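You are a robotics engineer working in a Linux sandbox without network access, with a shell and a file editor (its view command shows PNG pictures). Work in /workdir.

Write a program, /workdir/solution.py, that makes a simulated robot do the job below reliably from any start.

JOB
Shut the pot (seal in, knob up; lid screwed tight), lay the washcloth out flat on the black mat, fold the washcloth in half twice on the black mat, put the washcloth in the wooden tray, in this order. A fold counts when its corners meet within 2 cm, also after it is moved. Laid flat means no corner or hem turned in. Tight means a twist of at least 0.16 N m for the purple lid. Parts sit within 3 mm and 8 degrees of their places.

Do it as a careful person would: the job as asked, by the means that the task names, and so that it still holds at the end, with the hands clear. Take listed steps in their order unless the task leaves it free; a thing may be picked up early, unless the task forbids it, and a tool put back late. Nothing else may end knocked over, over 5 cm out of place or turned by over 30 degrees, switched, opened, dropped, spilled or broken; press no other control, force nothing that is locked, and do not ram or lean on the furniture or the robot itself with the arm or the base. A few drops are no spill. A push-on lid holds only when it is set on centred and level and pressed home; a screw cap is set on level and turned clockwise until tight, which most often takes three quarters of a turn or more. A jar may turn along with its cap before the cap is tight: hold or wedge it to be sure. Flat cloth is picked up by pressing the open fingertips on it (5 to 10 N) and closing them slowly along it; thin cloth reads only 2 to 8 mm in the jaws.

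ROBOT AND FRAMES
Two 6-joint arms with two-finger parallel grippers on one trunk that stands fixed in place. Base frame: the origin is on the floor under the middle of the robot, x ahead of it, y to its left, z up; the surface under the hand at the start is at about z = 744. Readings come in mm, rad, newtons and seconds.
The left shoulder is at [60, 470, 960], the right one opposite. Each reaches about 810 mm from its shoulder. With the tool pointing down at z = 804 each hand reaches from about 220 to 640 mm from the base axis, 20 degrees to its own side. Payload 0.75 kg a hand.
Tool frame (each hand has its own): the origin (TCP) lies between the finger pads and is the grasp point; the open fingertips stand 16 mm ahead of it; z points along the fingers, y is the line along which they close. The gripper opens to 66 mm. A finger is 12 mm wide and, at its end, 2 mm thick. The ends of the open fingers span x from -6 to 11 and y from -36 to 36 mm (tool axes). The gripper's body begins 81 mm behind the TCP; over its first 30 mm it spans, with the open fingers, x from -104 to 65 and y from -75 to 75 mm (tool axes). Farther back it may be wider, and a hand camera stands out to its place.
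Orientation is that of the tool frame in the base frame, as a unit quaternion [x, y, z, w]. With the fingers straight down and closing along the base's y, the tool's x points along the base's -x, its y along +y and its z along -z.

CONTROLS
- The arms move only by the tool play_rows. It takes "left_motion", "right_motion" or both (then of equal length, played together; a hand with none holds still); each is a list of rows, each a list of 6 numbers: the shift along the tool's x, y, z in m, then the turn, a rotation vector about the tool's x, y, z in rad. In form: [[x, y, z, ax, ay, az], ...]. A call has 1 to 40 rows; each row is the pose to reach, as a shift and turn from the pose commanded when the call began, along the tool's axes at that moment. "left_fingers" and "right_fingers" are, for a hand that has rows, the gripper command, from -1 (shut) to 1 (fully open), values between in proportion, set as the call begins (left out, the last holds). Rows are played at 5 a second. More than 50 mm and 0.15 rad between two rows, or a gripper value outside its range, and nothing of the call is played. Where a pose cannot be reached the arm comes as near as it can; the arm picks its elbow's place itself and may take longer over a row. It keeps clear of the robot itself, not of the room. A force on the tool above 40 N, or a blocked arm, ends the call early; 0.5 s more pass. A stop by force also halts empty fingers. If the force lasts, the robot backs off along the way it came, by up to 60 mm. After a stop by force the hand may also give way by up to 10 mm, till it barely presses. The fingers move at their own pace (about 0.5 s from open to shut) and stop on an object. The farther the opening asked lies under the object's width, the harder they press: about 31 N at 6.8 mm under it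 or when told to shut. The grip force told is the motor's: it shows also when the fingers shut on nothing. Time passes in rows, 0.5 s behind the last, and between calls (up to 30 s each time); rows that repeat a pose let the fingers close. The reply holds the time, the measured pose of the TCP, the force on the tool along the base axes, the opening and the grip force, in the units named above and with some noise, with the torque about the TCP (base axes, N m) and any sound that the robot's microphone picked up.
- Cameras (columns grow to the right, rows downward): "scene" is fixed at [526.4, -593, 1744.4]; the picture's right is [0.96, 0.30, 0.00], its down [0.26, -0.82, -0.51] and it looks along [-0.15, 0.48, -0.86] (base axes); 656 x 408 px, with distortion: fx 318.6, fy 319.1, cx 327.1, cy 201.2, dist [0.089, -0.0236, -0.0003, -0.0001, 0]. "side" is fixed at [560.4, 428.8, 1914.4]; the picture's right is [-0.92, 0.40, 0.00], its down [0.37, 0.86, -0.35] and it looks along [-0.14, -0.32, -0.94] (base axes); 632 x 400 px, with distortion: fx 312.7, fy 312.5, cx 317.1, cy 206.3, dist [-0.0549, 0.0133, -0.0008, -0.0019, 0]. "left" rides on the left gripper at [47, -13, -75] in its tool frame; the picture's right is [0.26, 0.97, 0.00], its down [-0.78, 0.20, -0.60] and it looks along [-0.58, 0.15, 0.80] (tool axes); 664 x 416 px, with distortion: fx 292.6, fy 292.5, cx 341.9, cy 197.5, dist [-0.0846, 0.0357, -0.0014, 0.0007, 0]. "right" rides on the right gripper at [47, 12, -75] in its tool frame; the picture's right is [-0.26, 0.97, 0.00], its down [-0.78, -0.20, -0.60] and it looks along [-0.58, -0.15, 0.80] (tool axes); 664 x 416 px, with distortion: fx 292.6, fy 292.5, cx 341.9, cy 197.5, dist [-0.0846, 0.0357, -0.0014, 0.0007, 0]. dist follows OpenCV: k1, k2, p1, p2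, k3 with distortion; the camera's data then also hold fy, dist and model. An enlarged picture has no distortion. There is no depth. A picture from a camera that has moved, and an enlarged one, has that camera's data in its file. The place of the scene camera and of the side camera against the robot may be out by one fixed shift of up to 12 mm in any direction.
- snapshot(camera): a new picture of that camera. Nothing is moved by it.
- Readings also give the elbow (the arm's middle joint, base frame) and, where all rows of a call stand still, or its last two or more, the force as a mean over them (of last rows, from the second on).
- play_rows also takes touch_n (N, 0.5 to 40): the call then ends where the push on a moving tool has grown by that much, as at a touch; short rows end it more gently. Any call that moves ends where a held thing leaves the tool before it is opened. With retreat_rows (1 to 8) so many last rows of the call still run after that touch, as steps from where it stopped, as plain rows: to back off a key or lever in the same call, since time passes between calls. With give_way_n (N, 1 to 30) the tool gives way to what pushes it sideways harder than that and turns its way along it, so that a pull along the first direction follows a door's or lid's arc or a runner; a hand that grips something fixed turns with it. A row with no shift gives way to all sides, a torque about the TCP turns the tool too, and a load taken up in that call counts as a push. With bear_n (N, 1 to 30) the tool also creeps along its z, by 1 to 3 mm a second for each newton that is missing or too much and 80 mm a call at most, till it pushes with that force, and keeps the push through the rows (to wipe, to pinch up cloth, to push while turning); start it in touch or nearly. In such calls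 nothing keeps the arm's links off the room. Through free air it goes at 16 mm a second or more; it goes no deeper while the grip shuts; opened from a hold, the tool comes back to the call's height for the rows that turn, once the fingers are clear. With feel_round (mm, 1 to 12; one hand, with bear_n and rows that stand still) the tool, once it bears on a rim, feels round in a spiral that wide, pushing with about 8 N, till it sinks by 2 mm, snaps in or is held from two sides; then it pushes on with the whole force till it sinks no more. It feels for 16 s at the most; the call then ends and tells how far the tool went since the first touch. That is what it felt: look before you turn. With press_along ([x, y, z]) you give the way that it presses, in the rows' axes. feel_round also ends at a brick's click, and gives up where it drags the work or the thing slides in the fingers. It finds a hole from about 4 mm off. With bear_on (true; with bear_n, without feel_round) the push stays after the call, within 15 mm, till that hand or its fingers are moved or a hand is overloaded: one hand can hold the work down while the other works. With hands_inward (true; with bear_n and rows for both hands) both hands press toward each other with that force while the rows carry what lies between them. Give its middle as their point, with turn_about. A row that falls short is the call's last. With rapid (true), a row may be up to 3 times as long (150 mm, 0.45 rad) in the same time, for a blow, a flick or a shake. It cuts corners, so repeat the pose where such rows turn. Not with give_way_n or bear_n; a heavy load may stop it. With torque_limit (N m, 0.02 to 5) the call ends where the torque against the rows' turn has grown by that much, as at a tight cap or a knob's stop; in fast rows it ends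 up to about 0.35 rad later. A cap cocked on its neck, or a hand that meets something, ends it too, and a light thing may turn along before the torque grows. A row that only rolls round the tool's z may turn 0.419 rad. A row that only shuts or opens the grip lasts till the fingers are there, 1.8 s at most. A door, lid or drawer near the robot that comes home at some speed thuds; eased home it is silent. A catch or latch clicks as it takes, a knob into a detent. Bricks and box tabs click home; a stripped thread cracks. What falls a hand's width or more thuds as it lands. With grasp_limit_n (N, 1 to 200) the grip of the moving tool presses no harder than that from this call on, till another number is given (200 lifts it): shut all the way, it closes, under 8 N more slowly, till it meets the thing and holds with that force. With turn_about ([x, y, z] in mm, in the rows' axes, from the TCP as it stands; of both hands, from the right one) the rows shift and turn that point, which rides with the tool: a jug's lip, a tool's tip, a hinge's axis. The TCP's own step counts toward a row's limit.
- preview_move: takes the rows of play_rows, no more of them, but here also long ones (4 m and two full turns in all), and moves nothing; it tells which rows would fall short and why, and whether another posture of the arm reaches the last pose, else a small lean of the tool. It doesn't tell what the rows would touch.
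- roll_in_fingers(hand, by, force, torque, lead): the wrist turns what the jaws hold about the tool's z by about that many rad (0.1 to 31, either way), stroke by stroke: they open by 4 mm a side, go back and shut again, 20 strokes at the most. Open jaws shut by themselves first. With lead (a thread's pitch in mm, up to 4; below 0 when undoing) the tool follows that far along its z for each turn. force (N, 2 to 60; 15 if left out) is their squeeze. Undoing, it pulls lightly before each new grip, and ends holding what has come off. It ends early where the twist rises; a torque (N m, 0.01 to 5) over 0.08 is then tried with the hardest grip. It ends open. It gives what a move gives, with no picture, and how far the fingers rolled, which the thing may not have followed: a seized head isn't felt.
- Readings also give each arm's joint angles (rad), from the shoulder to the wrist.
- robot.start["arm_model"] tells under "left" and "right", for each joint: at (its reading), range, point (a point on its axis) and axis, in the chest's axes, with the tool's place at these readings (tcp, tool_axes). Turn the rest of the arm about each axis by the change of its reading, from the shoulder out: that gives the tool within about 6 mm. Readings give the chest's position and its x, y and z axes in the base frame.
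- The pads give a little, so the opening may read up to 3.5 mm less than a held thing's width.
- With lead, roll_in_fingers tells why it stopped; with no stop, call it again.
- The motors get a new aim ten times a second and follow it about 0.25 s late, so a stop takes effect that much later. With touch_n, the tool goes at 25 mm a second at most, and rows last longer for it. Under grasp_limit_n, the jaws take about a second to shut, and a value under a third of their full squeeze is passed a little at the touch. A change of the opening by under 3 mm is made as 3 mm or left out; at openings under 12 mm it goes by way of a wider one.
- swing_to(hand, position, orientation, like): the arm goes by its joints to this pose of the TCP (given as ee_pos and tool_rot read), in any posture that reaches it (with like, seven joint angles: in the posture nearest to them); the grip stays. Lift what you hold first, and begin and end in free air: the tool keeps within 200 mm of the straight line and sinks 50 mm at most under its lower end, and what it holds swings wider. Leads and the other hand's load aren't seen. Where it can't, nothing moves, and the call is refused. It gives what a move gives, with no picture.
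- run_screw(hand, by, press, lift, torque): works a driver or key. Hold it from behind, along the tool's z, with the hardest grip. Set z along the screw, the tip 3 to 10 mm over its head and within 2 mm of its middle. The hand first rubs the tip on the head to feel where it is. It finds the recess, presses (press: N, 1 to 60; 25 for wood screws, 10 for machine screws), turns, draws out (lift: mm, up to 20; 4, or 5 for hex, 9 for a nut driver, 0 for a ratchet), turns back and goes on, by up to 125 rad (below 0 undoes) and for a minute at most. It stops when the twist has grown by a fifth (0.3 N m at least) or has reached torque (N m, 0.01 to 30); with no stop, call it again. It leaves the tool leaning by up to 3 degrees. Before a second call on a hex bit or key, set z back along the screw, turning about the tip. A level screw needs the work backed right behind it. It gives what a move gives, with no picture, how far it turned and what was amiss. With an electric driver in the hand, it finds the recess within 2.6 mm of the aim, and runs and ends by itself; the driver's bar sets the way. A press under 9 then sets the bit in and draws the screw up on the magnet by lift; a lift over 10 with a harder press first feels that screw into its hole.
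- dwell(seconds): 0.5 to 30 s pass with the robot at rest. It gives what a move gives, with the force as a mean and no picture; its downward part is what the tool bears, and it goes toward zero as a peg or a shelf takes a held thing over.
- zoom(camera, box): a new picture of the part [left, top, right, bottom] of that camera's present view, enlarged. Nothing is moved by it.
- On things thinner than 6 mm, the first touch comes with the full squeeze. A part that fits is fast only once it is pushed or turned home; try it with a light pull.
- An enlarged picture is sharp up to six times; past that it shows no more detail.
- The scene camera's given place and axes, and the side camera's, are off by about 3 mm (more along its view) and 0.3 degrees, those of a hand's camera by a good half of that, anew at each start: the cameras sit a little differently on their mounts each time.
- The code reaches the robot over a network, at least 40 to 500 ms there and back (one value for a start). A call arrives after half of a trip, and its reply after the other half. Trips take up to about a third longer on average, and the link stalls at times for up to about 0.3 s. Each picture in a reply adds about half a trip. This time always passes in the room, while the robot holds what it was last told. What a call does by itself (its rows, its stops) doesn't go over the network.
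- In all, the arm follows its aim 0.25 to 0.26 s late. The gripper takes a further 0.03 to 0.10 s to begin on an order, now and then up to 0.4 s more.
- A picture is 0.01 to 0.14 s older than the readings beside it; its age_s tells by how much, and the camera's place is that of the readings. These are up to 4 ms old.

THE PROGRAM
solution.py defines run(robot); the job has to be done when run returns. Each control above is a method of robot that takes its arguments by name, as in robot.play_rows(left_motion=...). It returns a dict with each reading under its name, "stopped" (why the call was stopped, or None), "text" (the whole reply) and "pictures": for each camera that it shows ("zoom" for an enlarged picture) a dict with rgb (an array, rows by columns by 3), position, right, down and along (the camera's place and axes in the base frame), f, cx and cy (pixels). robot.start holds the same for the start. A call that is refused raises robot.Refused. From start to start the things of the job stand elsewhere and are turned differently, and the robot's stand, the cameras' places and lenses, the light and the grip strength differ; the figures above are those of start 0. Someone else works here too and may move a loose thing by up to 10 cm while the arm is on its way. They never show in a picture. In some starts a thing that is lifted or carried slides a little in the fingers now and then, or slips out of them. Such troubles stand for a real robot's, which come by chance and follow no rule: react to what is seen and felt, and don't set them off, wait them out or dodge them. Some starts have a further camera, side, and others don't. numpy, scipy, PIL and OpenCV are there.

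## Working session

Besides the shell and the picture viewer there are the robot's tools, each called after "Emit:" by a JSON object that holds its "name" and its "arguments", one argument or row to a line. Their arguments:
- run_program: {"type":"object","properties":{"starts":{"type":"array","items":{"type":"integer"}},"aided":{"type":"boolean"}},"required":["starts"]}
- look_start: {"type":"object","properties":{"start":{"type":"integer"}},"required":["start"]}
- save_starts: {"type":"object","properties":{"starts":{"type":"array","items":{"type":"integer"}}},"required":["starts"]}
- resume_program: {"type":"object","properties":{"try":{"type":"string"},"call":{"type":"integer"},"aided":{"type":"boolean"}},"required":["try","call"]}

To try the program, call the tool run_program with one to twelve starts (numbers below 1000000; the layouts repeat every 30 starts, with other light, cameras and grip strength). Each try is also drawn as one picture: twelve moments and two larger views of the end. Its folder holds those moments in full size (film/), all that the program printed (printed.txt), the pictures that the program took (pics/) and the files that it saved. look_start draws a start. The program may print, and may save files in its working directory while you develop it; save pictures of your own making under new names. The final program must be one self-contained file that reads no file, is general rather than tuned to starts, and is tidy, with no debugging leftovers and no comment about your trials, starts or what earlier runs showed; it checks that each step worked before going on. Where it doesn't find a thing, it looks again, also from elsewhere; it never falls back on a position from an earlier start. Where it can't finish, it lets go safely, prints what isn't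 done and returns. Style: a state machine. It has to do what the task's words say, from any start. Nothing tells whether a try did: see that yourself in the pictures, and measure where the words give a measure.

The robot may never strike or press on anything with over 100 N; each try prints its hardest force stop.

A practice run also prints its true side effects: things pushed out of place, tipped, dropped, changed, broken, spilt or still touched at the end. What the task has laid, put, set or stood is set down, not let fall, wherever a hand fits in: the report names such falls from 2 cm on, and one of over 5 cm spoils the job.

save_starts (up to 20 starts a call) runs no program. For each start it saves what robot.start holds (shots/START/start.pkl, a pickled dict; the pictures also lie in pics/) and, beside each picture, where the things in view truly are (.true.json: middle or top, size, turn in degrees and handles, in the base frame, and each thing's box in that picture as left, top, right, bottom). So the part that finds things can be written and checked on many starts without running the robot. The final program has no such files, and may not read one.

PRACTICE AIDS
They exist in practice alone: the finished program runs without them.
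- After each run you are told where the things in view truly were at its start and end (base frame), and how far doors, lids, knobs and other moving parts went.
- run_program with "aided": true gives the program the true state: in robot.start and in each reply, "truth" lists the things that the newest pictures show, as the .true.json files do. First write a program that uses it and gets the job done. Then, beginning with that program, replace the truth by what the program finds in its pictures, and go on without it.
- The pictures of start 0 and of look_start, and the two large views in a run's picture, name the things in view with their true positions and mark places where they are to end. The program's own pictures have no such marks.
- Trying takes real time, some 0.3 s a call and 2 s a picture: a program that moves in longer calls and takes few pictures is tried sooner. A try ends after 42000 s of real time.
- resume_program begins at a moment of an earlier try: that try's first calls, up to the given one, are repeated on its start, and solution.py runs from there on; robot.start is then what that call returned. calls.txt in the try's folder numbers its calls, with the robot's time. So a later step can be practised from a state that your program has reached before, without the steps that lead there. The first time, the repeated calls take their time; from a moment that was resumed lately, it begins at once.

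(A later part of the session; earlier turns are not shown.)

```bash
cd /workdir && cat src/90_main.py src/dev.py exp/s2.py mk build
```

```text
class Job:
    """The state machine. Each state does one step, checks it and returns the next state."""

    STEPS = ("shut the pot", "lay the washcloth flat", "fold the washcloth twice", "put the washcloth in the tray")
    # For each state: how often it may be entered, and the state to go on with after trouble in it.
    STATES = {
        "survey": (3, "survey"),
        "look_into_pot": (10, "look_into_pot"),
        "insert_seal": (5, "look_into_pot"),
        "press_seal": (4, "look_into_pot"),
        "set_lid_on": (5, "set_lid_on"),
        "turn_lid": (10, "turn_lid"),
        "find_cloth": (20, "find_cloth"),
        "judge_cloth": (40, "find_cloth"),
        "trail": (16, "find_cloth"),
        "stretch": (12, "find_cloth"),
        "lay": (12, "find_cloth"),
        "fold_once": (6, "find_cloth"),
        "fold_twice": (5, "find_cloth"),
        "stow": (4, "find_cloth"),
    }

    def __init__(self, robot):
        self.rig = Rig(robot)
        self.pot = self.cloth = None
        self.entered = dict.fromkeys(self.STATES, 0)
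        self.steps_done = 0
        self.lid_turned = 0.0
        self.mends = 0

    def run(self, state="survey"):
        while state is not None and self.entered[state] < self.STATES[state][0]:
            enter_state(self, state)  # DEV
            self.entered[state] += 1
            try:
                state = getattr(self, state)()
            except Trouble as trouble:
                print(f"{state}: {trouble}")
                note_trouble(self, state, trouble)  # DEV
                self.let_go()
                state = self.STATES[state][1]
        self.let_go()
        park(self.rig)
        left = self.STEPS[self.steps_done:]
        print("Not done: " + "; ".join(left) if left else "Done.")

    def let_go(self):
        """Sets down what the hands hold."""
        try:
            if self.cloth is not None:
                self.cloth.hands.set_down(self.cloth.mat)
            elif self.pot is not None:
                self.pot.put_back()
        except Trouble as trouble:
            print(f"letting go: {trouble}")

    def survey(self):
        rig = self.rig
        mat = find_mat(rig.first["scene"])
        if mat is None:
            park(rig)
            mat = find_mat(rig.look("scene"))
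        if mat is None:
            raise Trouble("the mat was not found")
        note_mat(rig, mat)  # DEV
        if not calibrate_arms(rig, mat):
            raise Trouble("the hands' cameras do not agree on the mat")
        park(rig)
        walls = table_ends([rig.first["scene"], rig.look("scene")], mat) + [5, 22]
        log("walls", walls - mat.centre)  # DEV
        for arm in rig.arms:
            arm.walls = walls
        self.pot = PotWork(rig, mat)
        if PARAMS.get("skip_pot"): return skip_pot(self)  # DEV
        return "look_into_pot"

    def look_into_pot(self):
        empty = self.pot.find_open_pot()
        self.pot.make_room()
        return "insert_seal" if empty else "press_seal"

    def insert_seal(self):
        self.pot.insert_seal()
        return "look_into_pot"

    def press_seal(self):
        self.pot.press_seal()
        return "set_lid_on"

    def set_lid_on(self):
        self.pot.pot = self.pot.hover(POT, self.pot.pot)
        self.pot.set_lid_on()
        return "turn_lid"

    def turn_lid(self):
        turned, resisted = self.pot.turn_lid()
        self.lid_turned += turned
        if not resisted or self.lid_turned < 1.5 * np.pi:
            return "turn_lid"
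        self.steps_done = 1
        self.cloth = ClothWork(self.rig, self.pot.mat, self.pot.hover(CAPPED_POT, self.pot.pot))
        return "find_cloth"

    def find_cloth(self):
        self.steps_done = 1
        self.cloth.look()
        return "judge_cloth"

    def judge_cloth(self):
        """Picks the least that will get the cloth flat; two mends in a row that fail mean starting afresh."""
        cloth = self.cloth
        if cloth.lies_flat:
            self.steps_done = 2
            return "fold_once"
        self.mends += 1
        if self.mends <= 4 and cloth.view.area > 0.6 * CLOTH_SIDE ** 2 and cloth.take_hem():
            return "lay"
        return "trail"

    def trail(self):
        self.mends = 0
        self.cloth.pick_up()
        if self.cloth.trail():
            return "stretch"
        self.let_go()
        return "find_cloth"

    def stretch(self):
        self.cloth.stretch()
        self.cloth.take_neighbour()
        return "lay"

    def lay(self):
        self.cloth.lay()
        return "judge_cloth"

    def fold_once(self):
        self.mends = 0
        self.cloth.fold_once()
        return "fold_twice"

    def fold_twice(self):
        self.cloth.fold_twice()
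        self.steps_done = 3
        return "stow"

    def stow(self):
        self.cloth.stow()
        self.cloth.check_stowed()
        self.steps_done = 4
        return None


def run(robot):
    return dev_run(robot)  # DEV
    Job(robot).run()
import pickle, time, io, traceback  # DEV
np.set_printoptions(precision=1, suppress=True, linewidth=220)  # DEV
_DEV = dict(calls=0, t=0.0, truth={}, f=None, quiet=False, t0=time.time())  # DEV
TRUTH = _DEV['truth']  # DEV
def log(*a):  # DEV
    if _DEV['quiet']: print(*a); return  # DEV
    if _DEV['f'] is None: _DEV['f'] = open('log.txt', 'w')  # DEV
    a = [round(float(x), 2) if isinstance(x, (float, np.floating)) else x for x in a]  # DEV
    print('[%d %.0fs]' % (_DEV['calls'], _DEV['t']), *a, file=_DEV['f'], flush=True)  # DEV
def note_reply(control, args, r):  # DEV
    _DEV['reply'] = r; _DEV['calls'] += 1; _DEV['t'] = r.get('time', _DEV['t'])  # DEV
    for t in r.get('truth') or []: TRUTH[t['name']] = t  # DEV
    if r.get('stopped'): log('   stopped:', r['stopped'])  # DEV
    extra = {k: v for k, v in r.items() if not (k in ('stopped', 'text', 'time', 'truth', 'pictures', 'taken', 'arm_model', 'stops so far') or k.startswith(('left_', 'right_', 'chest')) or 'joints allow' in k or 'of its own' in k)}  # DEV
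    if extra: log('   told:', extra)  # DEV
def note_picture(camera, p):  # DEV
    d = {k: v for k, v in vars(p).items() if k not in ('rgb', 'colour', 'hidden')}  # DEV
    d = {k: (v.p, v.R) if isinstance(v, Pose) else v for k, v in d.items()}  # DEV
    p.number = _DEV['calls']  # DEV
    _DEV.setdefault('pics', {})[_DEV['calls']] = dict(d, camera=camera, truth=dict(TRUTH), rgb=cv2.imencode('.png', p.rgb)[1] if _DEV.get('keep') else None, hidden=cv2.imencode('.png', (p.hidden > .5).astype(np.uint8))[1] if _DEV.get('keep') else None)  # DEV
def keep(name, value):  # DEV
    pickle.dump(value, open(name + '.pkl', 'wb'))  # DEV
def dump(name, rgb):  # DEV
    if not _DEV['quiet']: cv2.imwrite('d%03d_%s.jpg' % (_DEV['calls'], name), np.nan_to_num(rgb).astype(np.uint8)[..., ::-1])  # DEV
def finish_dev():  # DEV
    keep('pics', _DEV.get('pics', {})); keep('lags', _DEV.get('lags', [])); log('real seconds', time.time() - _DEV['t0'])  # DEV
def checkpoint(name, thing):  # DEV
    import copyreg  # DEV
    class P(pickle.Pickler):  # DEV
        def persistent_id(self, o):  # DEV
            if o is _DEV.get('robot'): return 'robot'  # DEV
            if isinstance(o, type) and globals().get(o.__name__) is o and o.__module__ == Pose.__module__: return o.__name__  # DEV
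    P(open('ck_%s.pkl' % name, 'wb')).dump((thing, _DEV['calls'], dict(TRUTH))); log('checkpoint', name)  # DEV
def restore(path):  # DEV
    class U(pickle.Unpickler):  # DEV
        def persistent_load(self, i): return _DEV.get('robot') if i == 'robot' else globals()[i]  # DEV
    thing, _DEV['calls'], t = U(open(path, 'rb')).load(); TRUTH.update(t)  # DEV
    return thing  # DEV
def dump_view(v, pictures, seen, z):  # DEV
    plan = v.plan; ims = [np.nan_to_num(plan.draw(p, z, p.rgb.astype(np.float32))) * (0.4 + 0.6 * s[..., None]) for p, s in zip(pictures, seen)]  # DEV
    ims = [np.ascontiguousarray(i.astype(np.uint8)) for i in ims]  # DEV
    if v.found:  # DEV
        for im in ims:  # DEV
            cv2.polylines(im, [plan.cell(v.outline).round().astype(np.int32)], True, (255, 0, 0), 1)  # DEV
            for c in v.corners + v.true_corners:  # DEV
                q = plan.cell(c.place).astype(int).tolist(); cv2.circle(im, q, 4, (0, 255, 0) if c.score > .45 else (255, 0, 255), 1)  # DEV
                cv2.putText(im, '%.1f' % c.score, (q[0] + 5, q[1]), 0, .35, (255, 255, 255))  # DEV
        x = plan.cell(v.outline); a = np.maximum(x.min(0).astype(int) - 30, 0); b = x.max(0).astype(int) + 30  # DEV
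        ims = [i[a[1]:b[1], a[0]:b[0]] for i in ims]  # DEV
        log('view area %.2f' % (v.area / 90000), [(c.place.round().astype(int).tolist(), int(np.degrees(c.angle)), round(float(c.score), 1), c.hems) for c in v.true_corners])  # DEV
    v.image = np.hstack(ims); dump('view', v.image)  # DEV
def dump_round(part, picture, foot):  # DEV
    im = picture.rgb.copy()  # DEV
    for r, h in part.circles:  # DEV
        for q in picture.project(foot + r * part.RING + h * UP)[::2]: cv2.circle(im, tuple(q.round().astype(int).tolist()), 1, (0, 255, 0), -1)  # DEV
    _DEV['round'] = im; dump(part.name.replace(' ', '_'), im)  # DEV
def note_lag(arm, lag, end, path, bad):  # DEV
    e = np.linalg.lstsq(arm.jacobian(arm.reading), arm.reading.twist_to(end), rcond=None)[0]  # DEV
    _DEV.setdefault('lags', []).append(dict(n=_DEV['calls'], arm=arm.name, old=arm.lag, new=lag, e=e, rows=len(path), rest=sum(p is path[-1] for p in path) - 1, bad=bool(bad) or bool(arm.strain.any()), p=arm.reading.p, q=_DEV['reply'].get(arm.name + '_joint angles')))  # DEV
PARAMS = {}; F = dict(d=13, w=52, cd=22, cw=66, bias=2.5, sd=16, sl=1.3, phi=-0.6, D=105, turn=150, zt=160, back=-2, out=2, zend=10, zb=8, ro=18, dir=0.85, sz=10, so=24)  # DEV
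class Halt(Exception): pass  # DEV
def true_corners(rig): return np.array(TRUTH['washcloth']['own_corners']) + rig.off  # DEV
def note_mat(rig, mat): rig.off = np.r_[mat.centre - TRUTH['black mat']['top'][:2], 0] if 'black mat' in TRUTH else np.zeros(3); log('mat', mat.centre, np.degrees(mat.yaw), 'off', rig.off)  # DEV
def corner_error(rig, p):  # DEV
    if 'washcloth' not in TRUTH: return None  # DEV
    d = p - true_corners(rig)[:, :2]; return d[np.argmin(np.linalg.norm(d, axis=1))]  # DEV
def hang_truth(rig, tip):  # DEV
    if 'washcloth' in TRUTH: c = true_corners(rig); return 'true', round(tip[2] - c[:, 2].min()), 'held at', np.sort(np.linalg.norm(c - tip, axis=1)).round()  # DEV
def log_cloth(rig, look=False):  # DEV
    if 'washcloth' not in TRUTH: return  # DEV
    if look: show_hands(rig, 'end', 90)  # DEV
    c = true_corners(rig); t = TRUTH['washcloth']; d = np.linalg.norm(c[:, None] - c, axis=2)  # DEV
    line = ('cloth', (c - [0, 0, MAT_Z]).round(0).astype(int).tolist(), 'open', t['lies_open'], 'top', t['top_z'] - MAT_Z, 'pairs %.0f all %.0f' % (min(max(d[0, 1], d[2, 3]), max(d[0, 3], d[1, 2])), d.max()))  # DEV
    if line != _DEV.get('line'): log(*line)  # DEV
    _DEV['line'] = line  # DEV
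def show_hands(rig, name, half):  # DEV
    if not PARAMS.get('peek'): return  # DEV
    box = np.array([a.pose.tip + [x * half, y * half * .5, z] for a in rig.arms for x in (-1, 1) for y in (-1, 1) for z in (MAT_Z - a.pose.tip[2], 0)])  # DEV
    dump(name, rig.look_at('scene', box).rgb)  # DEV
def peek(rig, arms):  # DEV
    if not PARAMS.get('peek'): return  # DEV
    ims = []  # DEV
    for a in arms:  # DEV
        box = np.array([a.pose.tip + a.pose.R @ [x * 20, y * 32, 0] for x in (-1, 1) for y in (-1, 1)]); ims.append(cv2.resize(rig.look_at(a.name, box).rgb, (332, 208)))  # DEV
    dump('peek', np.hstack(ims)); log_cloth(rig)  # DEV
def rel(rig, what):  # DEV
    if 'washcloth' not in TRUTH or not PARAMS.get('peek'): return  # DEV
    rig.look('scene', [300, 180, 360, 220]); c = true_corners(rig) - [0, 0, MAT_Z]  # DEV
    if not hasattr(rig, 'order') or what == 'flat':  # DEV
        if what != 'flat': return  # DEV
        m = c.mean(0); rig.order = [int(np.argmax((c - m)[:, :2] @ d)) for d in ([1, -1], [-1, -1], [-1, 1], [1, 1])]  # DEV
    c = c[rig.order]; r = lambda v: str(v.round().astype(int).tolist()).replace(' ', ''); d = np.linalg.norm(c[:, None] - c, axis=2)  # DEV
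    if what == 'flat' or d[0, 1] < 80: log('REL', what, *(rig.order if what == 'flat' else ()), 'BR', r(c[0]), 'TR-BR', r(c[1] - c[0]), 'BL', r(c[3]), 'TL-BL', r(c[2] - c[3]), *(('BL-BR', r(c[3] - c[0]), 'ALL %.1f' % d.max(), 'xy %.1f' % np.linalg.norm(c[:, None, :2] - c[:, :2], axis=2).max()) if d.max() < 100 else ()))  # DEV
def shots(rig, name, places, half=45):  # DEV
    if not PARAMS.get('peek'): return  # DEV
    boxes = [np.array([[p[0] + a * half, p[1] + b * half, z] for a in (-1, 1) for b in (-1, 1) for z in (744, 770)]) for p in places]  # DEV
    dump(name, np.hstack([cv2.resize(rig.look_at('scene', box).rgb[:, 120:540], (250, 247)) for box in boxes]))  # DEV
def enter_state(job, state):  # DEV
    log('STATE', state, job.entered[state] + 1)  # DEV
    if state in ('look_into_pot', 'press_seal', 'set_lid_on', 'turn_lid') or (state == 'find_cloth' and not job.entered[state]):  # DEV
        for n in ('body butter pot', 'white seal', 'purple lid'):  # DEV
            if n in TRUTH: t = TRUTH[n]; log('  T', n[-4:], t.get('centre'), 'yaw', t.get('yaw'), 'tilt', t.get('tilt'), t.get('foot_top_z'))  # DEV
    if state in PARAMS.get('halt_at', ()) and _DEV.get('begun') or _DEV['t'] - _DEV['t_first'] > PARAMS.get('halt_time', 1e9): raise Halt(state)  # DEV
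    _DEV['begun'] = True  # DEV
    if PARAMS.get('checkpoints') and state not in ('survey', 'look_into_pot', 'press_seal'): ck(job, state)  # DEV
def ck(job, state):  # DEV
    r = job.rig.call('dwell', seconds=0.5); name = '%03d_%s' % (_DEV['calls'], state); checkpoint(name, (job, state))  # DEV
    open('ck.idx', 'a').write(repr((name, r['time'], list(r['left_ee_pos']) + list(r['right_ee_pos']))) + '\n')  # DEV
def note_trouble(job, state, trouble):  # DEV
    log('TROUBLE', state, trouble)  # DEV
    if PARAMS.get('peek'): dump('trouble', job.rig.look('scene').rgb); log_cloth(job.rig)  # DEV
    if state in PARAMS.get('halt_trouble', ()): raise Halt(state)  # DEV
def skip_pot(job):  # DEV
    job.cloth = ClothWork(job.rig, job.pot.mat, np.array(TRUTH['body butter pot']['centre']) + job.rig.off); return 'find_cloth'  # DEV
def variant():  # DEV
    import glob, os  # DEV
    Q = eval(open('/workdir/queue.txt').read())  # DEV
    n = len(set(os.path.basename(d)[:3] for d in glob.glob('/workdir/runs/*') if os.path.basename(d)[:3] >= Q[0] and os.path.exists(d + '/log.txt') and os.path.realpath(d) != os.path.realpath('.')))  # DEV
    log('VAR', n, Q[1 + n]); return Q[1 + n]  # DEV
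def dev_run(robot):  # DEV
    import glob, os  # DEV
    _DEV['robot'] = robot; _DEV['keep'] = PARAMS.get('keep', True); s = robot.start; _DEV['t_first'] = s.get('time', 0)  # DEV
    try:  # DEV
        if s.get('time', 0) < 1:  # DEV
            note_reply('start', {}, s); _DEV['calls'] = 0; job, state = Job(robot), 'survey'  # DEV
        else:  # DEV
            here = np.r_[s['left_ee_pos'], s['right_ee_pos']]  # DEV
            found = [(abs(t - s['time']) + np.abs(here - p).max(), os.path.dirname(f) + '/ck_%s.pkl' % n) for f in glob.glob('/workdir/runs/*/ck.idx') for n, t, p in map(eval, open(f))]  # DEV
            job, state = restore(min(found)[1]); _DEV['t'] = s['time']; log('resumed', min(found))  # DEV
        if job.cloth is not None: job.cloth.misses = 0  # DEV
        if PARAMS.get('queue'): PARAMS.update(variant())  # DEV
        for k, v in PARAMS.items():  # DEV
            if k in globals().get('F', ()): F[k] = v  # DEV
            if '.' in k: setattr(globals()[k.split('.')[0]], k.split('.')[1], v)  # DEV
        if 'experiment' in globals(): return experiment(job)  # DEV
        job.run(PARAMS.get('state', state)); log('END steps', job.steps_done)  # DEV
    except Halt as h: log('HALT', h)  # DEV
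    except Exception: log(traceback.format_exc()); print('EXC')  # DEV
    finally: finish_dev()  # DEV
F.update(mode='scoop', cd=17, cl=3.0, cm=8, cp=6, pre=5, ch=45, sz=12, cw=52, dir=2.1)
def experiment(job):
    self = job.cloth; rig = job.rig
    hand, hands, sheet = self.right, self.hands, self.sheet
    rel(rig, 'start')
    park(self.rig, [self.rig.left])
    self.tray = self.find_tray()
    if F['mode'] == 'scoop':
        def plan(hand, spot):
            hand.SCOOP_MARGIN = F['cm']
            p = hand.plan_scoop(spot, 0.0, (-1,), F['cd'], F['cl']); p.press = F['cp']; p.draw = unit(p.draw) * F['pre']
            return p
        spot = self.look_closely({hand: Spot.between(sheet.near_right, sheet.far_right)}, plan, CLOTH_Z + 3)[hand]
        p = plan(hand, spot); hands.land({hand: p}); log('  landed', hand.place - p.stance[:3] - MAT_Z * UP, hand.arm.force)
        peek(rig, [hand.arm]); hand.pinch, hand.nip = p, p.nip
        goal = hand.arm.pushing(p.pose.shifted(unit(p.draw) * p.opening / 2 + 2 * UP), -p.press * UP)
        rig.move({hand.arm: goal}, speed=200, rest=4, openings={hand.arm: 0}, touching=True, grasp_limit_n=30)
        log('  moved', hand.place - p.stance[:3] - MAT_Z * UP, hand.arm.force, 'shut', hand.arm.opening)
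        hand.stance = np.r_[hand.place - MAT_Z * UP, p.stance[3:]]; peek(rig, [hand.arm])
        way = self.tray.yaw - np.pi / 2; reach = 74 - F['cd'] + 4; yaw = self.tray.yaw
    else:
        def plan(hand, corner):
            landing = hand.level_stance(corner.place + F['cd'] * corner.inward, 0.0, [bearing(corner.inward)], 0.1)
            return Pinch(landing, F['cw'], corner.inward)
        spot = self.take({hand: sheet.near_right}, plan, CLOTH_Z + 3)[hand]
        way = self.tray.yaw - F['dir']; reach = 105 - F['cd']; yaw = wrap(way + np.pi)
    rel(self.rig, "clamped")
    first = hand.stance; out = heading(way)
    hands.carry([{hand: first + np.r_[d * out, z, 0, 0, 0]} for d, z in ((5, 15), (40, 36))], 80)
    rel(rig, 'lifted')
    end = self.tray.place([np.clip(self.tray.local(first[:2])[0], -55, 55), 0]) + reach * out
    def at(back, z): return {hand: stance(end - back * out, z, yaw)}
    hands.carry([at(210, F['ch']), at(110, F['ch']), at(35, 35), at(0, F['sz'])], 90, rest=2)
    rel(rig, 'in tray')
    hands.release([hand], 24)
    try: self.check_stowed()
    except Trouble as t: log('TROUBLE', t); rel(rig, 'end')
#!/bin/bash
# dev build: mk 'key=value, ...' [extra files]
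cd /workdir; P="$1"; shift
(cat src/10_geometry.py src/dev.py src/[2-9]*.py "$@"; echo "PARAMS.update(dict($P))  # DEV") > solution.py; python3 -m py_compile solution.py
#!/bin/bash
# final build
cd /workdir; cat src/[1-9]*.py | grep -v '# DEV$' > solution.py; python3 -m py_compile solution.py; wc -l solution.py
```

```bash
cd /workdir && cat src/10_geometry.py src/30_arm.py
```

```text
"""Shut the pot, spread the washcloth on the mat, fold it twice and lay it in the tray.

Lengths are in mm and angles in rad. Places are in the base frame as the scene camera
shows it; each arm is calibrated into that frame by looking at the mat.
"""
from copy import copy
from itertools import chain

import cv2
import numpy as np
from scipy.spatial.transform import Rotation

LEFT, RIGHT = "left", "right"
UP = np.array([0.0, 0.0, 1.0])

MAT_Z = 744.0
TABLE_Z = 740.0
MAT_HALF = np.array([210.0, 215.0])

FINGER_TIP = 16.0
FULL_OPENING = 66.0


class Trouble(Exception):
    """A step did not work."""


def unit(v):
    v = np.asarray(v, float)
    return v / (np.linalg.norm(v, axis=-1, keepdims=True) + 1e-12)


def length(v):
    return float(np.linalg.norm(v))


def turn(rotation_vector):
    return cv2.Rodrigues(np.asarray(rotation_vector, float))[0]


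def rotation_vector(matrix):
    return Rotation.from_matrix(matrix).as_rotvec()


def heading(angle):
    return np.array([np.cos(angle), np.sin(angle)])


def bearing(v):
    return float(np.arctan2(v[1], v[0]))


def across(v):
    return np.stack([-v[..., 1], v[..., 0]], axis=-1)


def wrap(angle, period=2 * np.pi):
    return (angle + period / 2) % period - period / 2


def at_height(xy, z):
    xy = np.asarray(xy, float)[..., :2]
    return np.concatenate([xy, np.broadcast_to(z, xy.shape[:-1])[..., None]], axis=-1)


def tool_axes(yaw, tilt=0.0, towards=None):
    """Fingers down, the camera looking along yaw; the tips then swung out by tilt."""
    towards = yaw if towards is None else towards
    swing = turn(tilt * np.array([np.sin(towards), -np.cos(towards), 0.0]))
    return swing @ turn(yaw * UP) @ np.diag([-1.0, 1.0, -1.0])


def tilt_of(axes):
    return float(np.arccos(np.clip(-axes[2, 2], -1, 1)))


def lowest_nip(tilt):
    """Where the fingertips meet the table, in the tool frame: at their lower corner if the hand leans."""
    return np.array([2.5 + 7 * np.clip(tilt / 0.25, -1.0, 1.0), 0.0, FINGER_TIP])


class Pose:
    def __init__(self, p, R):
        self.p = np.array(p, float)
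        self.R = np.array(R, float)

    def __matmul__(self, other):
        return Pose(self.p + self.R @ other.p, self.R @ other.R)

    def inverse(self):
        return Pose(-self.R.T @ self.p, self.R.T)

    def shifted(self, shift):
        return Pose(self.p + shift, self.R)

    def twisted(self, twist):
        """Turned about its own origin by twist[:3] and shifted by twist[3:], in base axes."""
        return Pose(self.p + twist[3:], turn(twist[:3]) @ self.R)

    def twist_to(self, other):
        return np.r_[rotation_vector(other.R @ self.R.T), other.p - self.p]

    @property
    def tip(self):
        return self.p + FINGER_TIP * self.R[:, 2]

    @staticmethod
    def with_tip(tip, R):
        return Pose(np.asarray(tip, float) - FINGER_TIP * R[:, 2], R)


class Arm:
    """One arm: its geometry, its calibration and the play that friction gives its joints."""

    PLAY = np.array([1.2, 10.5, 6.5, 0.8, 3.2, 2.4]) / 1000
    STIFFNESS = np.array([72, 265, 227, 47, 78, 12]) * 1000.0
    # Joint offsets, sag, shoulder shift, link lengths, and the camera mount's turn and shift.
    SPREAD = np.r_[0.02, 0.015, 0.015, 0.06, 0.06, 0.08, [0.008] * 3, 10, 10, 5, 2.5, 2.5, [0.005] * 3, [1.5] * 3]
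    STRETCH = 575.0
    BODY = np.array([[x, y, z] for x, y in ((-104, -35), (-104, 35), (65, -40), (65, 40), (0, -75), (0, 75))
                     for z in (-81, -140)], float)

    def __init__(self, name, start):
        model = start["arm_model"][name]
        points = np.array(model["point"], float)
        self.name = name
        self.side = 1.0 if name == LEFT else -1.0
        self.shoulder = np.array(start["chest position"]) + points[1]
        self.upper, self.fore = length(points[3] - points[1]), length(points[5] - points[3])
        self.hand = length(model["tcp"] - points[5])
        self.calibration = np.zeros(len(self.SPREAD))
        self.lag = np.zeros(6)
        self.strain = np.zeros(6)
        self.fingers = None
        self.walls = np.full(2, np.inf)
        self.read(start)
        self.mount = self.reading.inverse() @ Picture(start["pictures"][name]).pose

    def read(self, reply):
        rotation = Rotation.from_quat(reply[self.name + "_tool_rot"]).as_matrix()
        self.reading = Pose(reply[self.name + "_ee_pos"], rotation)
        self.opening = reply[self.name + "_opening"]
        self.force = np.array(reply.get(self.name + "_mean force", reply[self.name + "_force"]))
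        self.moment = np.array(reply[self.name + "_moment"])

    @property
    def pose(self):
        return self.true_pose(self.reading)

    def wrist(self, pose):
        return pose.p - self.hand * pose.R[:, 2]

    def joints(self, pose):
        """The six joint axes, and a point on each, with the tool at this pose."""
        wrist = self.wrist(pose)
        span = wrist - self.shoulder
        pitch = unit([-span[1], span[0], 0.0])
        distance = min(length(span), self.upper + self.fore - 1)
        bend = np.arccos((self.upper ** 2 + distance ** 2 - self.fore ** 2) / (2 * self.upper * distance))
        elbow = self.shoulder + self.upper * turn(-bend * pitch) @ unit(span)
        forearm = unit(wrist - elbow)
        axes = np.array([UP, pitch, pitch, forearm, unit(np.cross(forearm, pose.R[:, 2])), pose.R[:, 2]])
        return axes, np.array([self.shoulder, self.shoulder, elbow, wrist, wrist, wrist])

    def jacobian(self, pose):
        axes, points = self.joints(pose)
        return np.hstack([axes, np.cross(axes, pose.p - points)]).T

    def true_pose(self, reading, calibration=None, joints=None):
        x = self.calibration if calibration is None else calibration
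        axes, points = joints or self.joints(reading)
        load = (points[3] + reading.p) / 2
        levers = (np.cross(load - points, -UP) * axes).sum(axis=1) / 400
        angles = x[:6] + np.array([0, x[6], x[7], x[8], x[8], 0]) * levers
        p, R = reading.p, reading.R
        for axis, point, angle in zip(axes[::-1], points[::-1], angles[::-1]):
            joint = turn(axis * angle)
            p, R = point + joint @ (p - point), joint @ R
        return Pose(p + x[9:12] + x[12] * unit(points[2] - points[1]) + x[13] * axes[3], R)

    def reading_for(self, pose, rounds=3):
        reading = pose
        for _ in range(rounds):
            reading = reading @ self.true_pose(reading).inverse() @ pose
        return reading

    def true_mount(self, calibration=None):
        x = self.calibration if calibration is None else calibration
        return self.mount.twisted(x[14:20])

    def place_picture(self, picture):
        """Gives a picture from this hand its calibrated pose."""
        if not hasattr(picture, "reading"):
            picture.reading = picture.pose @ self.mount.inverse()
        picture.tool = self.true_pose(picture.reading)
        picture.pose = picture.tool @ self.true_mount()

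    def calibrate(self, pictures, mat, reaches):
        """Fits the calibration to the mat's edges; returns how many edge points agree."""
        joints = [self.joints(picture.reading) for picture in pictures]
        for reach in reaches:
            matches = [mat.match_edge(picture, reach) for picture in pictures]

            def misses(x):
                mount = self.true_mount(x)
                return np.concatenate([match.misses(self.true_pose(match.picture.reading, x, j) @ mount)
                                       for match, j in zip(matches, joints)])

            self.calibration = robust_fit(misses, self.SPREAD, self.calibration, max(1.5, reach / 8), rounds=3)
            for picture in pictures:
                self.place_picture(picture)
        errors = np.abs(misses(self.calibration))
        log("calibrate", self.name, len(errors), (errors < 1.5).sum(), np.median(errors).round(2), np.degrees(self.calibration[:9]), self.calibration[9:14], np.degrees(self.calibration[14:17]), self.calibration[17:])  # DEV
        return int((errors < 1.5).sum())

    def reaches(self, pose, stretch=STRETCH):
        body = pose.p + self.BODY @ pose.R.T
        if (length(self.wrist(pose) - self.shoulder) > stretch + 40
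                or (body[:, :2] > self.walls - 8).any() or body[:, 2].min() < MAT_Z + 15):
            return False
        reading = self.reading_for(pose, 1)
        axes, points = self.joints(reading)
        span = points[3] - self.shoulder
        roll = np.arccos(np.clip(axes[4] @ reading.R[:, 1], -1, 1))
        bend = np.arccos(axes[3] @ axes[5])
        return (length(span) < stretch and length(span[:2]) > 120
                and points[2, 2] - self.shoulder[2] > 0.185 * self.upper
                and 0.3 < bend < 2.05 and roll < 2.8 and axes[4] @ axes[1] > 0.3)

    def balls(self):
        """Centres and radii of balls that fill the arm as it stands."""
        pose = self.pose
        points = self.joints(pose)[1]
        chain = [(points[1], 70), (points[2], 65), (points[3], 60), (pose.p - 120 * pose.R[:, 2], 105),
                 (pose.p - 45 * pose.R[:, 2], 55), (pose.tip, 8 + self.opening / 2)]
        return [(a + (b - a) * t, r + (s - r) * t)
                for (a, r), (b, s) in zip(chain, chain[1:]) for t in np.linspace(0, 1, 8)]

    def azimuth(self, point):
        return bearing(np.asarray(point)[:2] - self.shoulder[:2])

    def roll(self, pose):
        """The hand's yaw, were it not leaning, from the arm's own heading."""
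        upright = turn(tilt_of(pose.R) * unit(np.cross(pose.R[:, 2], -UP))) @ pose.R
        return wrap(bearing(-upright[:, 0]) - self.azimuth(pose.p))

    def pushing(self, pose, force):
        """The pose to aim at for the soft joints to push with this force at the fingertips of pose."""
        jacobian = self.jacobian(pose)
        torques = jacobian.T @ np.r_[np.cross(pose.tip - pose.p, force), force]
        return pose.twisted(jacobian @ (torques / self.STIFFNESS))

    @property
    def aim(self):
        """Where the hand would be if it touched nothing."""
        return self.true_pose(self.reading.twisted(self.strain))

    @property
    def command(self):
        """What the motors were last told, as a reading."""
        free = self.reading.twisted(self.strain)
        return free.twisted(self.jacobian(free) @ self.lag)

    def rows(self, poses):
        """Rows that lead through these poses, with each joint's play taken up, and the play that is left."""
        previous, command = self.reading.twisted(self.strain), self.command
        lag, rows = self.lag, [np.zeros(6)]
        for pose in poses:
            reading = self.reading_for(pose)
            jacobian = self.jacobian(reading)
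            change = np.linalg.lstsq(jacobian, previous.twist_to(reading), rcond=None)[0]
            lag = np.clip(lag + change * self.PLAY / 0.0006, -self.PLAY, self.PLAY)
            row = command.inverse() @ reading.twisted(jacobian @ lag)
            spin = rotation_vector(row.R)
            spin += 2 * np.pi * unit(spin) * np.round((rows[-1][3:] - spin) @ unit(spin) / (2 * np.pi))
            step = np.r_[row.p / 1000, spin] - rows[-1]
            rows.append(rows[-1] + step / max(1, length(step[:3]) / 0.049, length(step[3:]) / 0.147))
            previous = reading
        return np.round(rows[1:], 5).tolist(), lag


class Rig:
    """The robot: calibrated moves and pictures."""

    def __init__(self, robot):
        self.robot = robot
        self.left, self.right = Arm(LEFT, robot.start), Arm(RIGHT, robot.start)
        self.arms = (self.left, self.right)
        self.first = {name: Picture(data) for name, data in robot.start["pictures"].items()}
        self.fixed = {name: picture.pose for name, picture in self.first.items() if name not in (LEFT, RIGHT)}
        self.reply = robot.start

    def other(self, arm):
        return self.right if arm is self.left else self.left

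    def call(self, control, **arguments):
        try:
            self.reply = getattr(self.robot, control)(**arguments)
        except self.robot.Refused as refusal:
            raise Trouble(f"{control} was refused: {refusal}") from refusal
        note_reply(control, arguments, self.reply)  # DEV
        if LEFT + "_ee_pos" in self.reply:
            for arm in self.arms:
                arm.read(self.reply)
        return self.reply

    def play(self, paths, openings=None, touching=False, **options):
        """Plays a pose a row for each arm in paths; returns why it stopped early, if it did."""
        count = max(len(path) for path in paths.values())
        for first in range(0, count, 40):
            arguments, lags, ends = dict(options), {}, {}
            for arm, path in paths.items():
                poses = (path + path[-1:] * (count - len(path)))[first:first + 40]
                arguments[arm.name + "_motion"], lags[arm] = arm.rows(poses)
                ends[arm] = arm.reading_for(poses[-1])
                if openings and arm in openings:
                    arguments[arm.name + "_fingers"] = float(np.clip(2 * openings[arm] / FULL_OPENING - 1, -1, 1))
            reply = self.call("play_rows", **arguments)
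            stopped = reply["stopped"] or next((key for key in reply if "out of reach" in key), None)
            for arm in paths:
                note_lag(arm, lags[arm], ends[arm], paths[arm], touching or stopped)  # DEV
                if not stopped:
                    arm.lag, arm.strain = lags[arm], touching * arm.reading.twist_to(ends[arm])
                elif "row's line" in stopped:
                    arm.lag = lags[arm]
                else:
                    arm.lag, arm.strain = np.zeros(6), np.zeros(6)
            if stopped:
                return stopped
        return None

    def move(self, goals, speed=170.0, rest=0, **options):
        """Leads each arm in straight legs through its goal or list of goals, all in step."""
        legs = {arm: [arm.aim] + (goal if isinstance(goal, list) else [goal]) for arm, goal in goals.items()}
        count = max(len(stops) for stops in legs.values())
        paths = {arm: [] for arm in goals}
        for k in range(1, count):
            starts = {arm: stops[min(k - 1, len(stops) - 1)] for arm, stops in legs.items()}
            twists = {arm: starts[arm].twist_to(stops[min(k, len(stops) - 1)]) for arm, stops in legs.items()}
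            rows = max(max(length(t[3:]) / (speed / 5), length(t[:3]) / 0.12) for t in twists.values())
            rows = max(1, int(np.ceil(rows)))
            for arm in goals:
                paths[arm] += [starts[arm].twisted(twists[arm] * i / rows) for i in range(1, rows + 1)]
        return self.play({arm: path + path[-1:] * rest for arm, path in paths.items()}, **options)

    def settle(self, arm, pose, tolerance=1.2, **options):
        """Moves the hand to pose and corrects what it falls short by."""
        for _ in range(3):
            stopped = self.move({arm: pose}, rest=2, **options)
            log("   settle", arm.pose.twist_to(pose)[3:], np.degrees(arm.pose.twist_to(pose)[:3]))  # DEV
            if stopped or length(arm.pose.p - pose.p) < tolerance:
                break
        return stopped

    def press(self, arm, pose, force):
        """Presses down on what the hand meets at pose, till about that force is read."""
        asked = 0.4 * force
        for _ in range(6):
            stopped = self.move({arm: arm.pushing(pose, -asked * UP)}, speed=40, rest=2, touching=True)
            log("   press", asked, arm.force, pose.twist_to(arm.pose)[3:])  # DEV
            if stopped or force - arm.force[2] < 2.0:
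                break
            asked += 0.55 * (force - arm.force[2])
        return stopped

    def ease(self, arms):
        """Takes the push off without moving the hands."""
        motions = {}
        for arm in arms:
            row = arm.command.inverse() @ arm.reading
            whole = np.r_[row.p / 1000, rotation_vector(row.R)]
            motions[arm.name + "_motion"] = [(whole * share).tolist() for share in (0.25, 0.5, 0.75, 1.0)]
            arm.lag, arm.strain = np.zeros(6), np.zeros(6)
        self.call("play_rows", **motions)

    def shut(self, arms, force=200, rows=3):
        """Shuts the fingers where they stand."""
        aims = {arm: arm.reading.twisted(arm.strain) for arm in arms}
        self.still(arms, rows, {arm: 0 for arm in arms}, grasp_limit_n=force)
        for arm in arms:
            arm.strain = arm.reading.twist_to(aims[arm])

    def still(self, arms, rows=1, openings=None, **options):
        """Rows that stand still, to work the fingers or to bear on something."""
        for arm in arms:
            options[arm.name + "_motion"] = [[0.0] * 6] * rows
            if openings and arm in openings:
                options[arm.name + "_fingers"] = float(np.clip(2 * openings[arm] / FULL_OPENING - 1, -1, 1))
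        return self.call("play_rows", **options)["stopped"]

    def look(self, camera, box=None):
        """A picture, enlarged if a box is given, with its calibrated pose."""
        if box is None:
            data = self.call("snapshot", camera=camera)["pictures"][camera]
        else:
            data = self.call("zoom", camera=camera, box=[int(round(v)) for v in box])["pictures"]["zoom"]
        picture = Picture(data, self.first[camera].table_colour)
        if camera in self.fixed:
            picture.pose = self.fixed[camera]
        else:
            getattr(self, camera).place_picture(picture)
        self.mark_hidden(camera, picture)
        note_picture(camera, picture)  # DEV
        return picture

    def mark_hidden(self, camera, picture):
        """Marks the pixels in which the robot itself shows."""
        picture.hidden = np.zeros(picture.rgb.shape[:2], np.float32)
        for arm in self.arms:
            if arm.name != camera:
                for centre, radius in arm.balls():
                    depth = (centre - picture.pose.p) @ picture.pose.R[:, 2]
                    if depth > radius:
                        pixel = picture.project(centre).astype(int).tolist()
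                        cv2.circle(picture.hidden, pixel, int(picture.focal[0] * radius / depth), 1.0, -1)
            elif arm.fingers is not None:
                pixels = np.indices(picture.size).T
                whole = self.first[camera].project(picture.pose.p + picture.rays(pixels), picture.pose)
                picture.hidden = np.fmax(picture.hidden, picture.sample(whole, arm.fingers))

    def look_at(self, camera, points):
        """The part of a camera's view that holds these points, enlarged."""
        first = self.first[camera]
        if camera in self.fixed:
            pose = self.fixed[camera]
        else:
            pose = getattr(self, camera).pose @ getattr(self, camera).true_mount()
        pixels = np.clip(first.project(points, pose), 0, first.size)
        low, high = pixels.min(axis=0), pixels.max(axis=0)
        if (high - low).min() < 12:
            return self.look(camera)
        return self.look(camera, np.r_[low, high])
```

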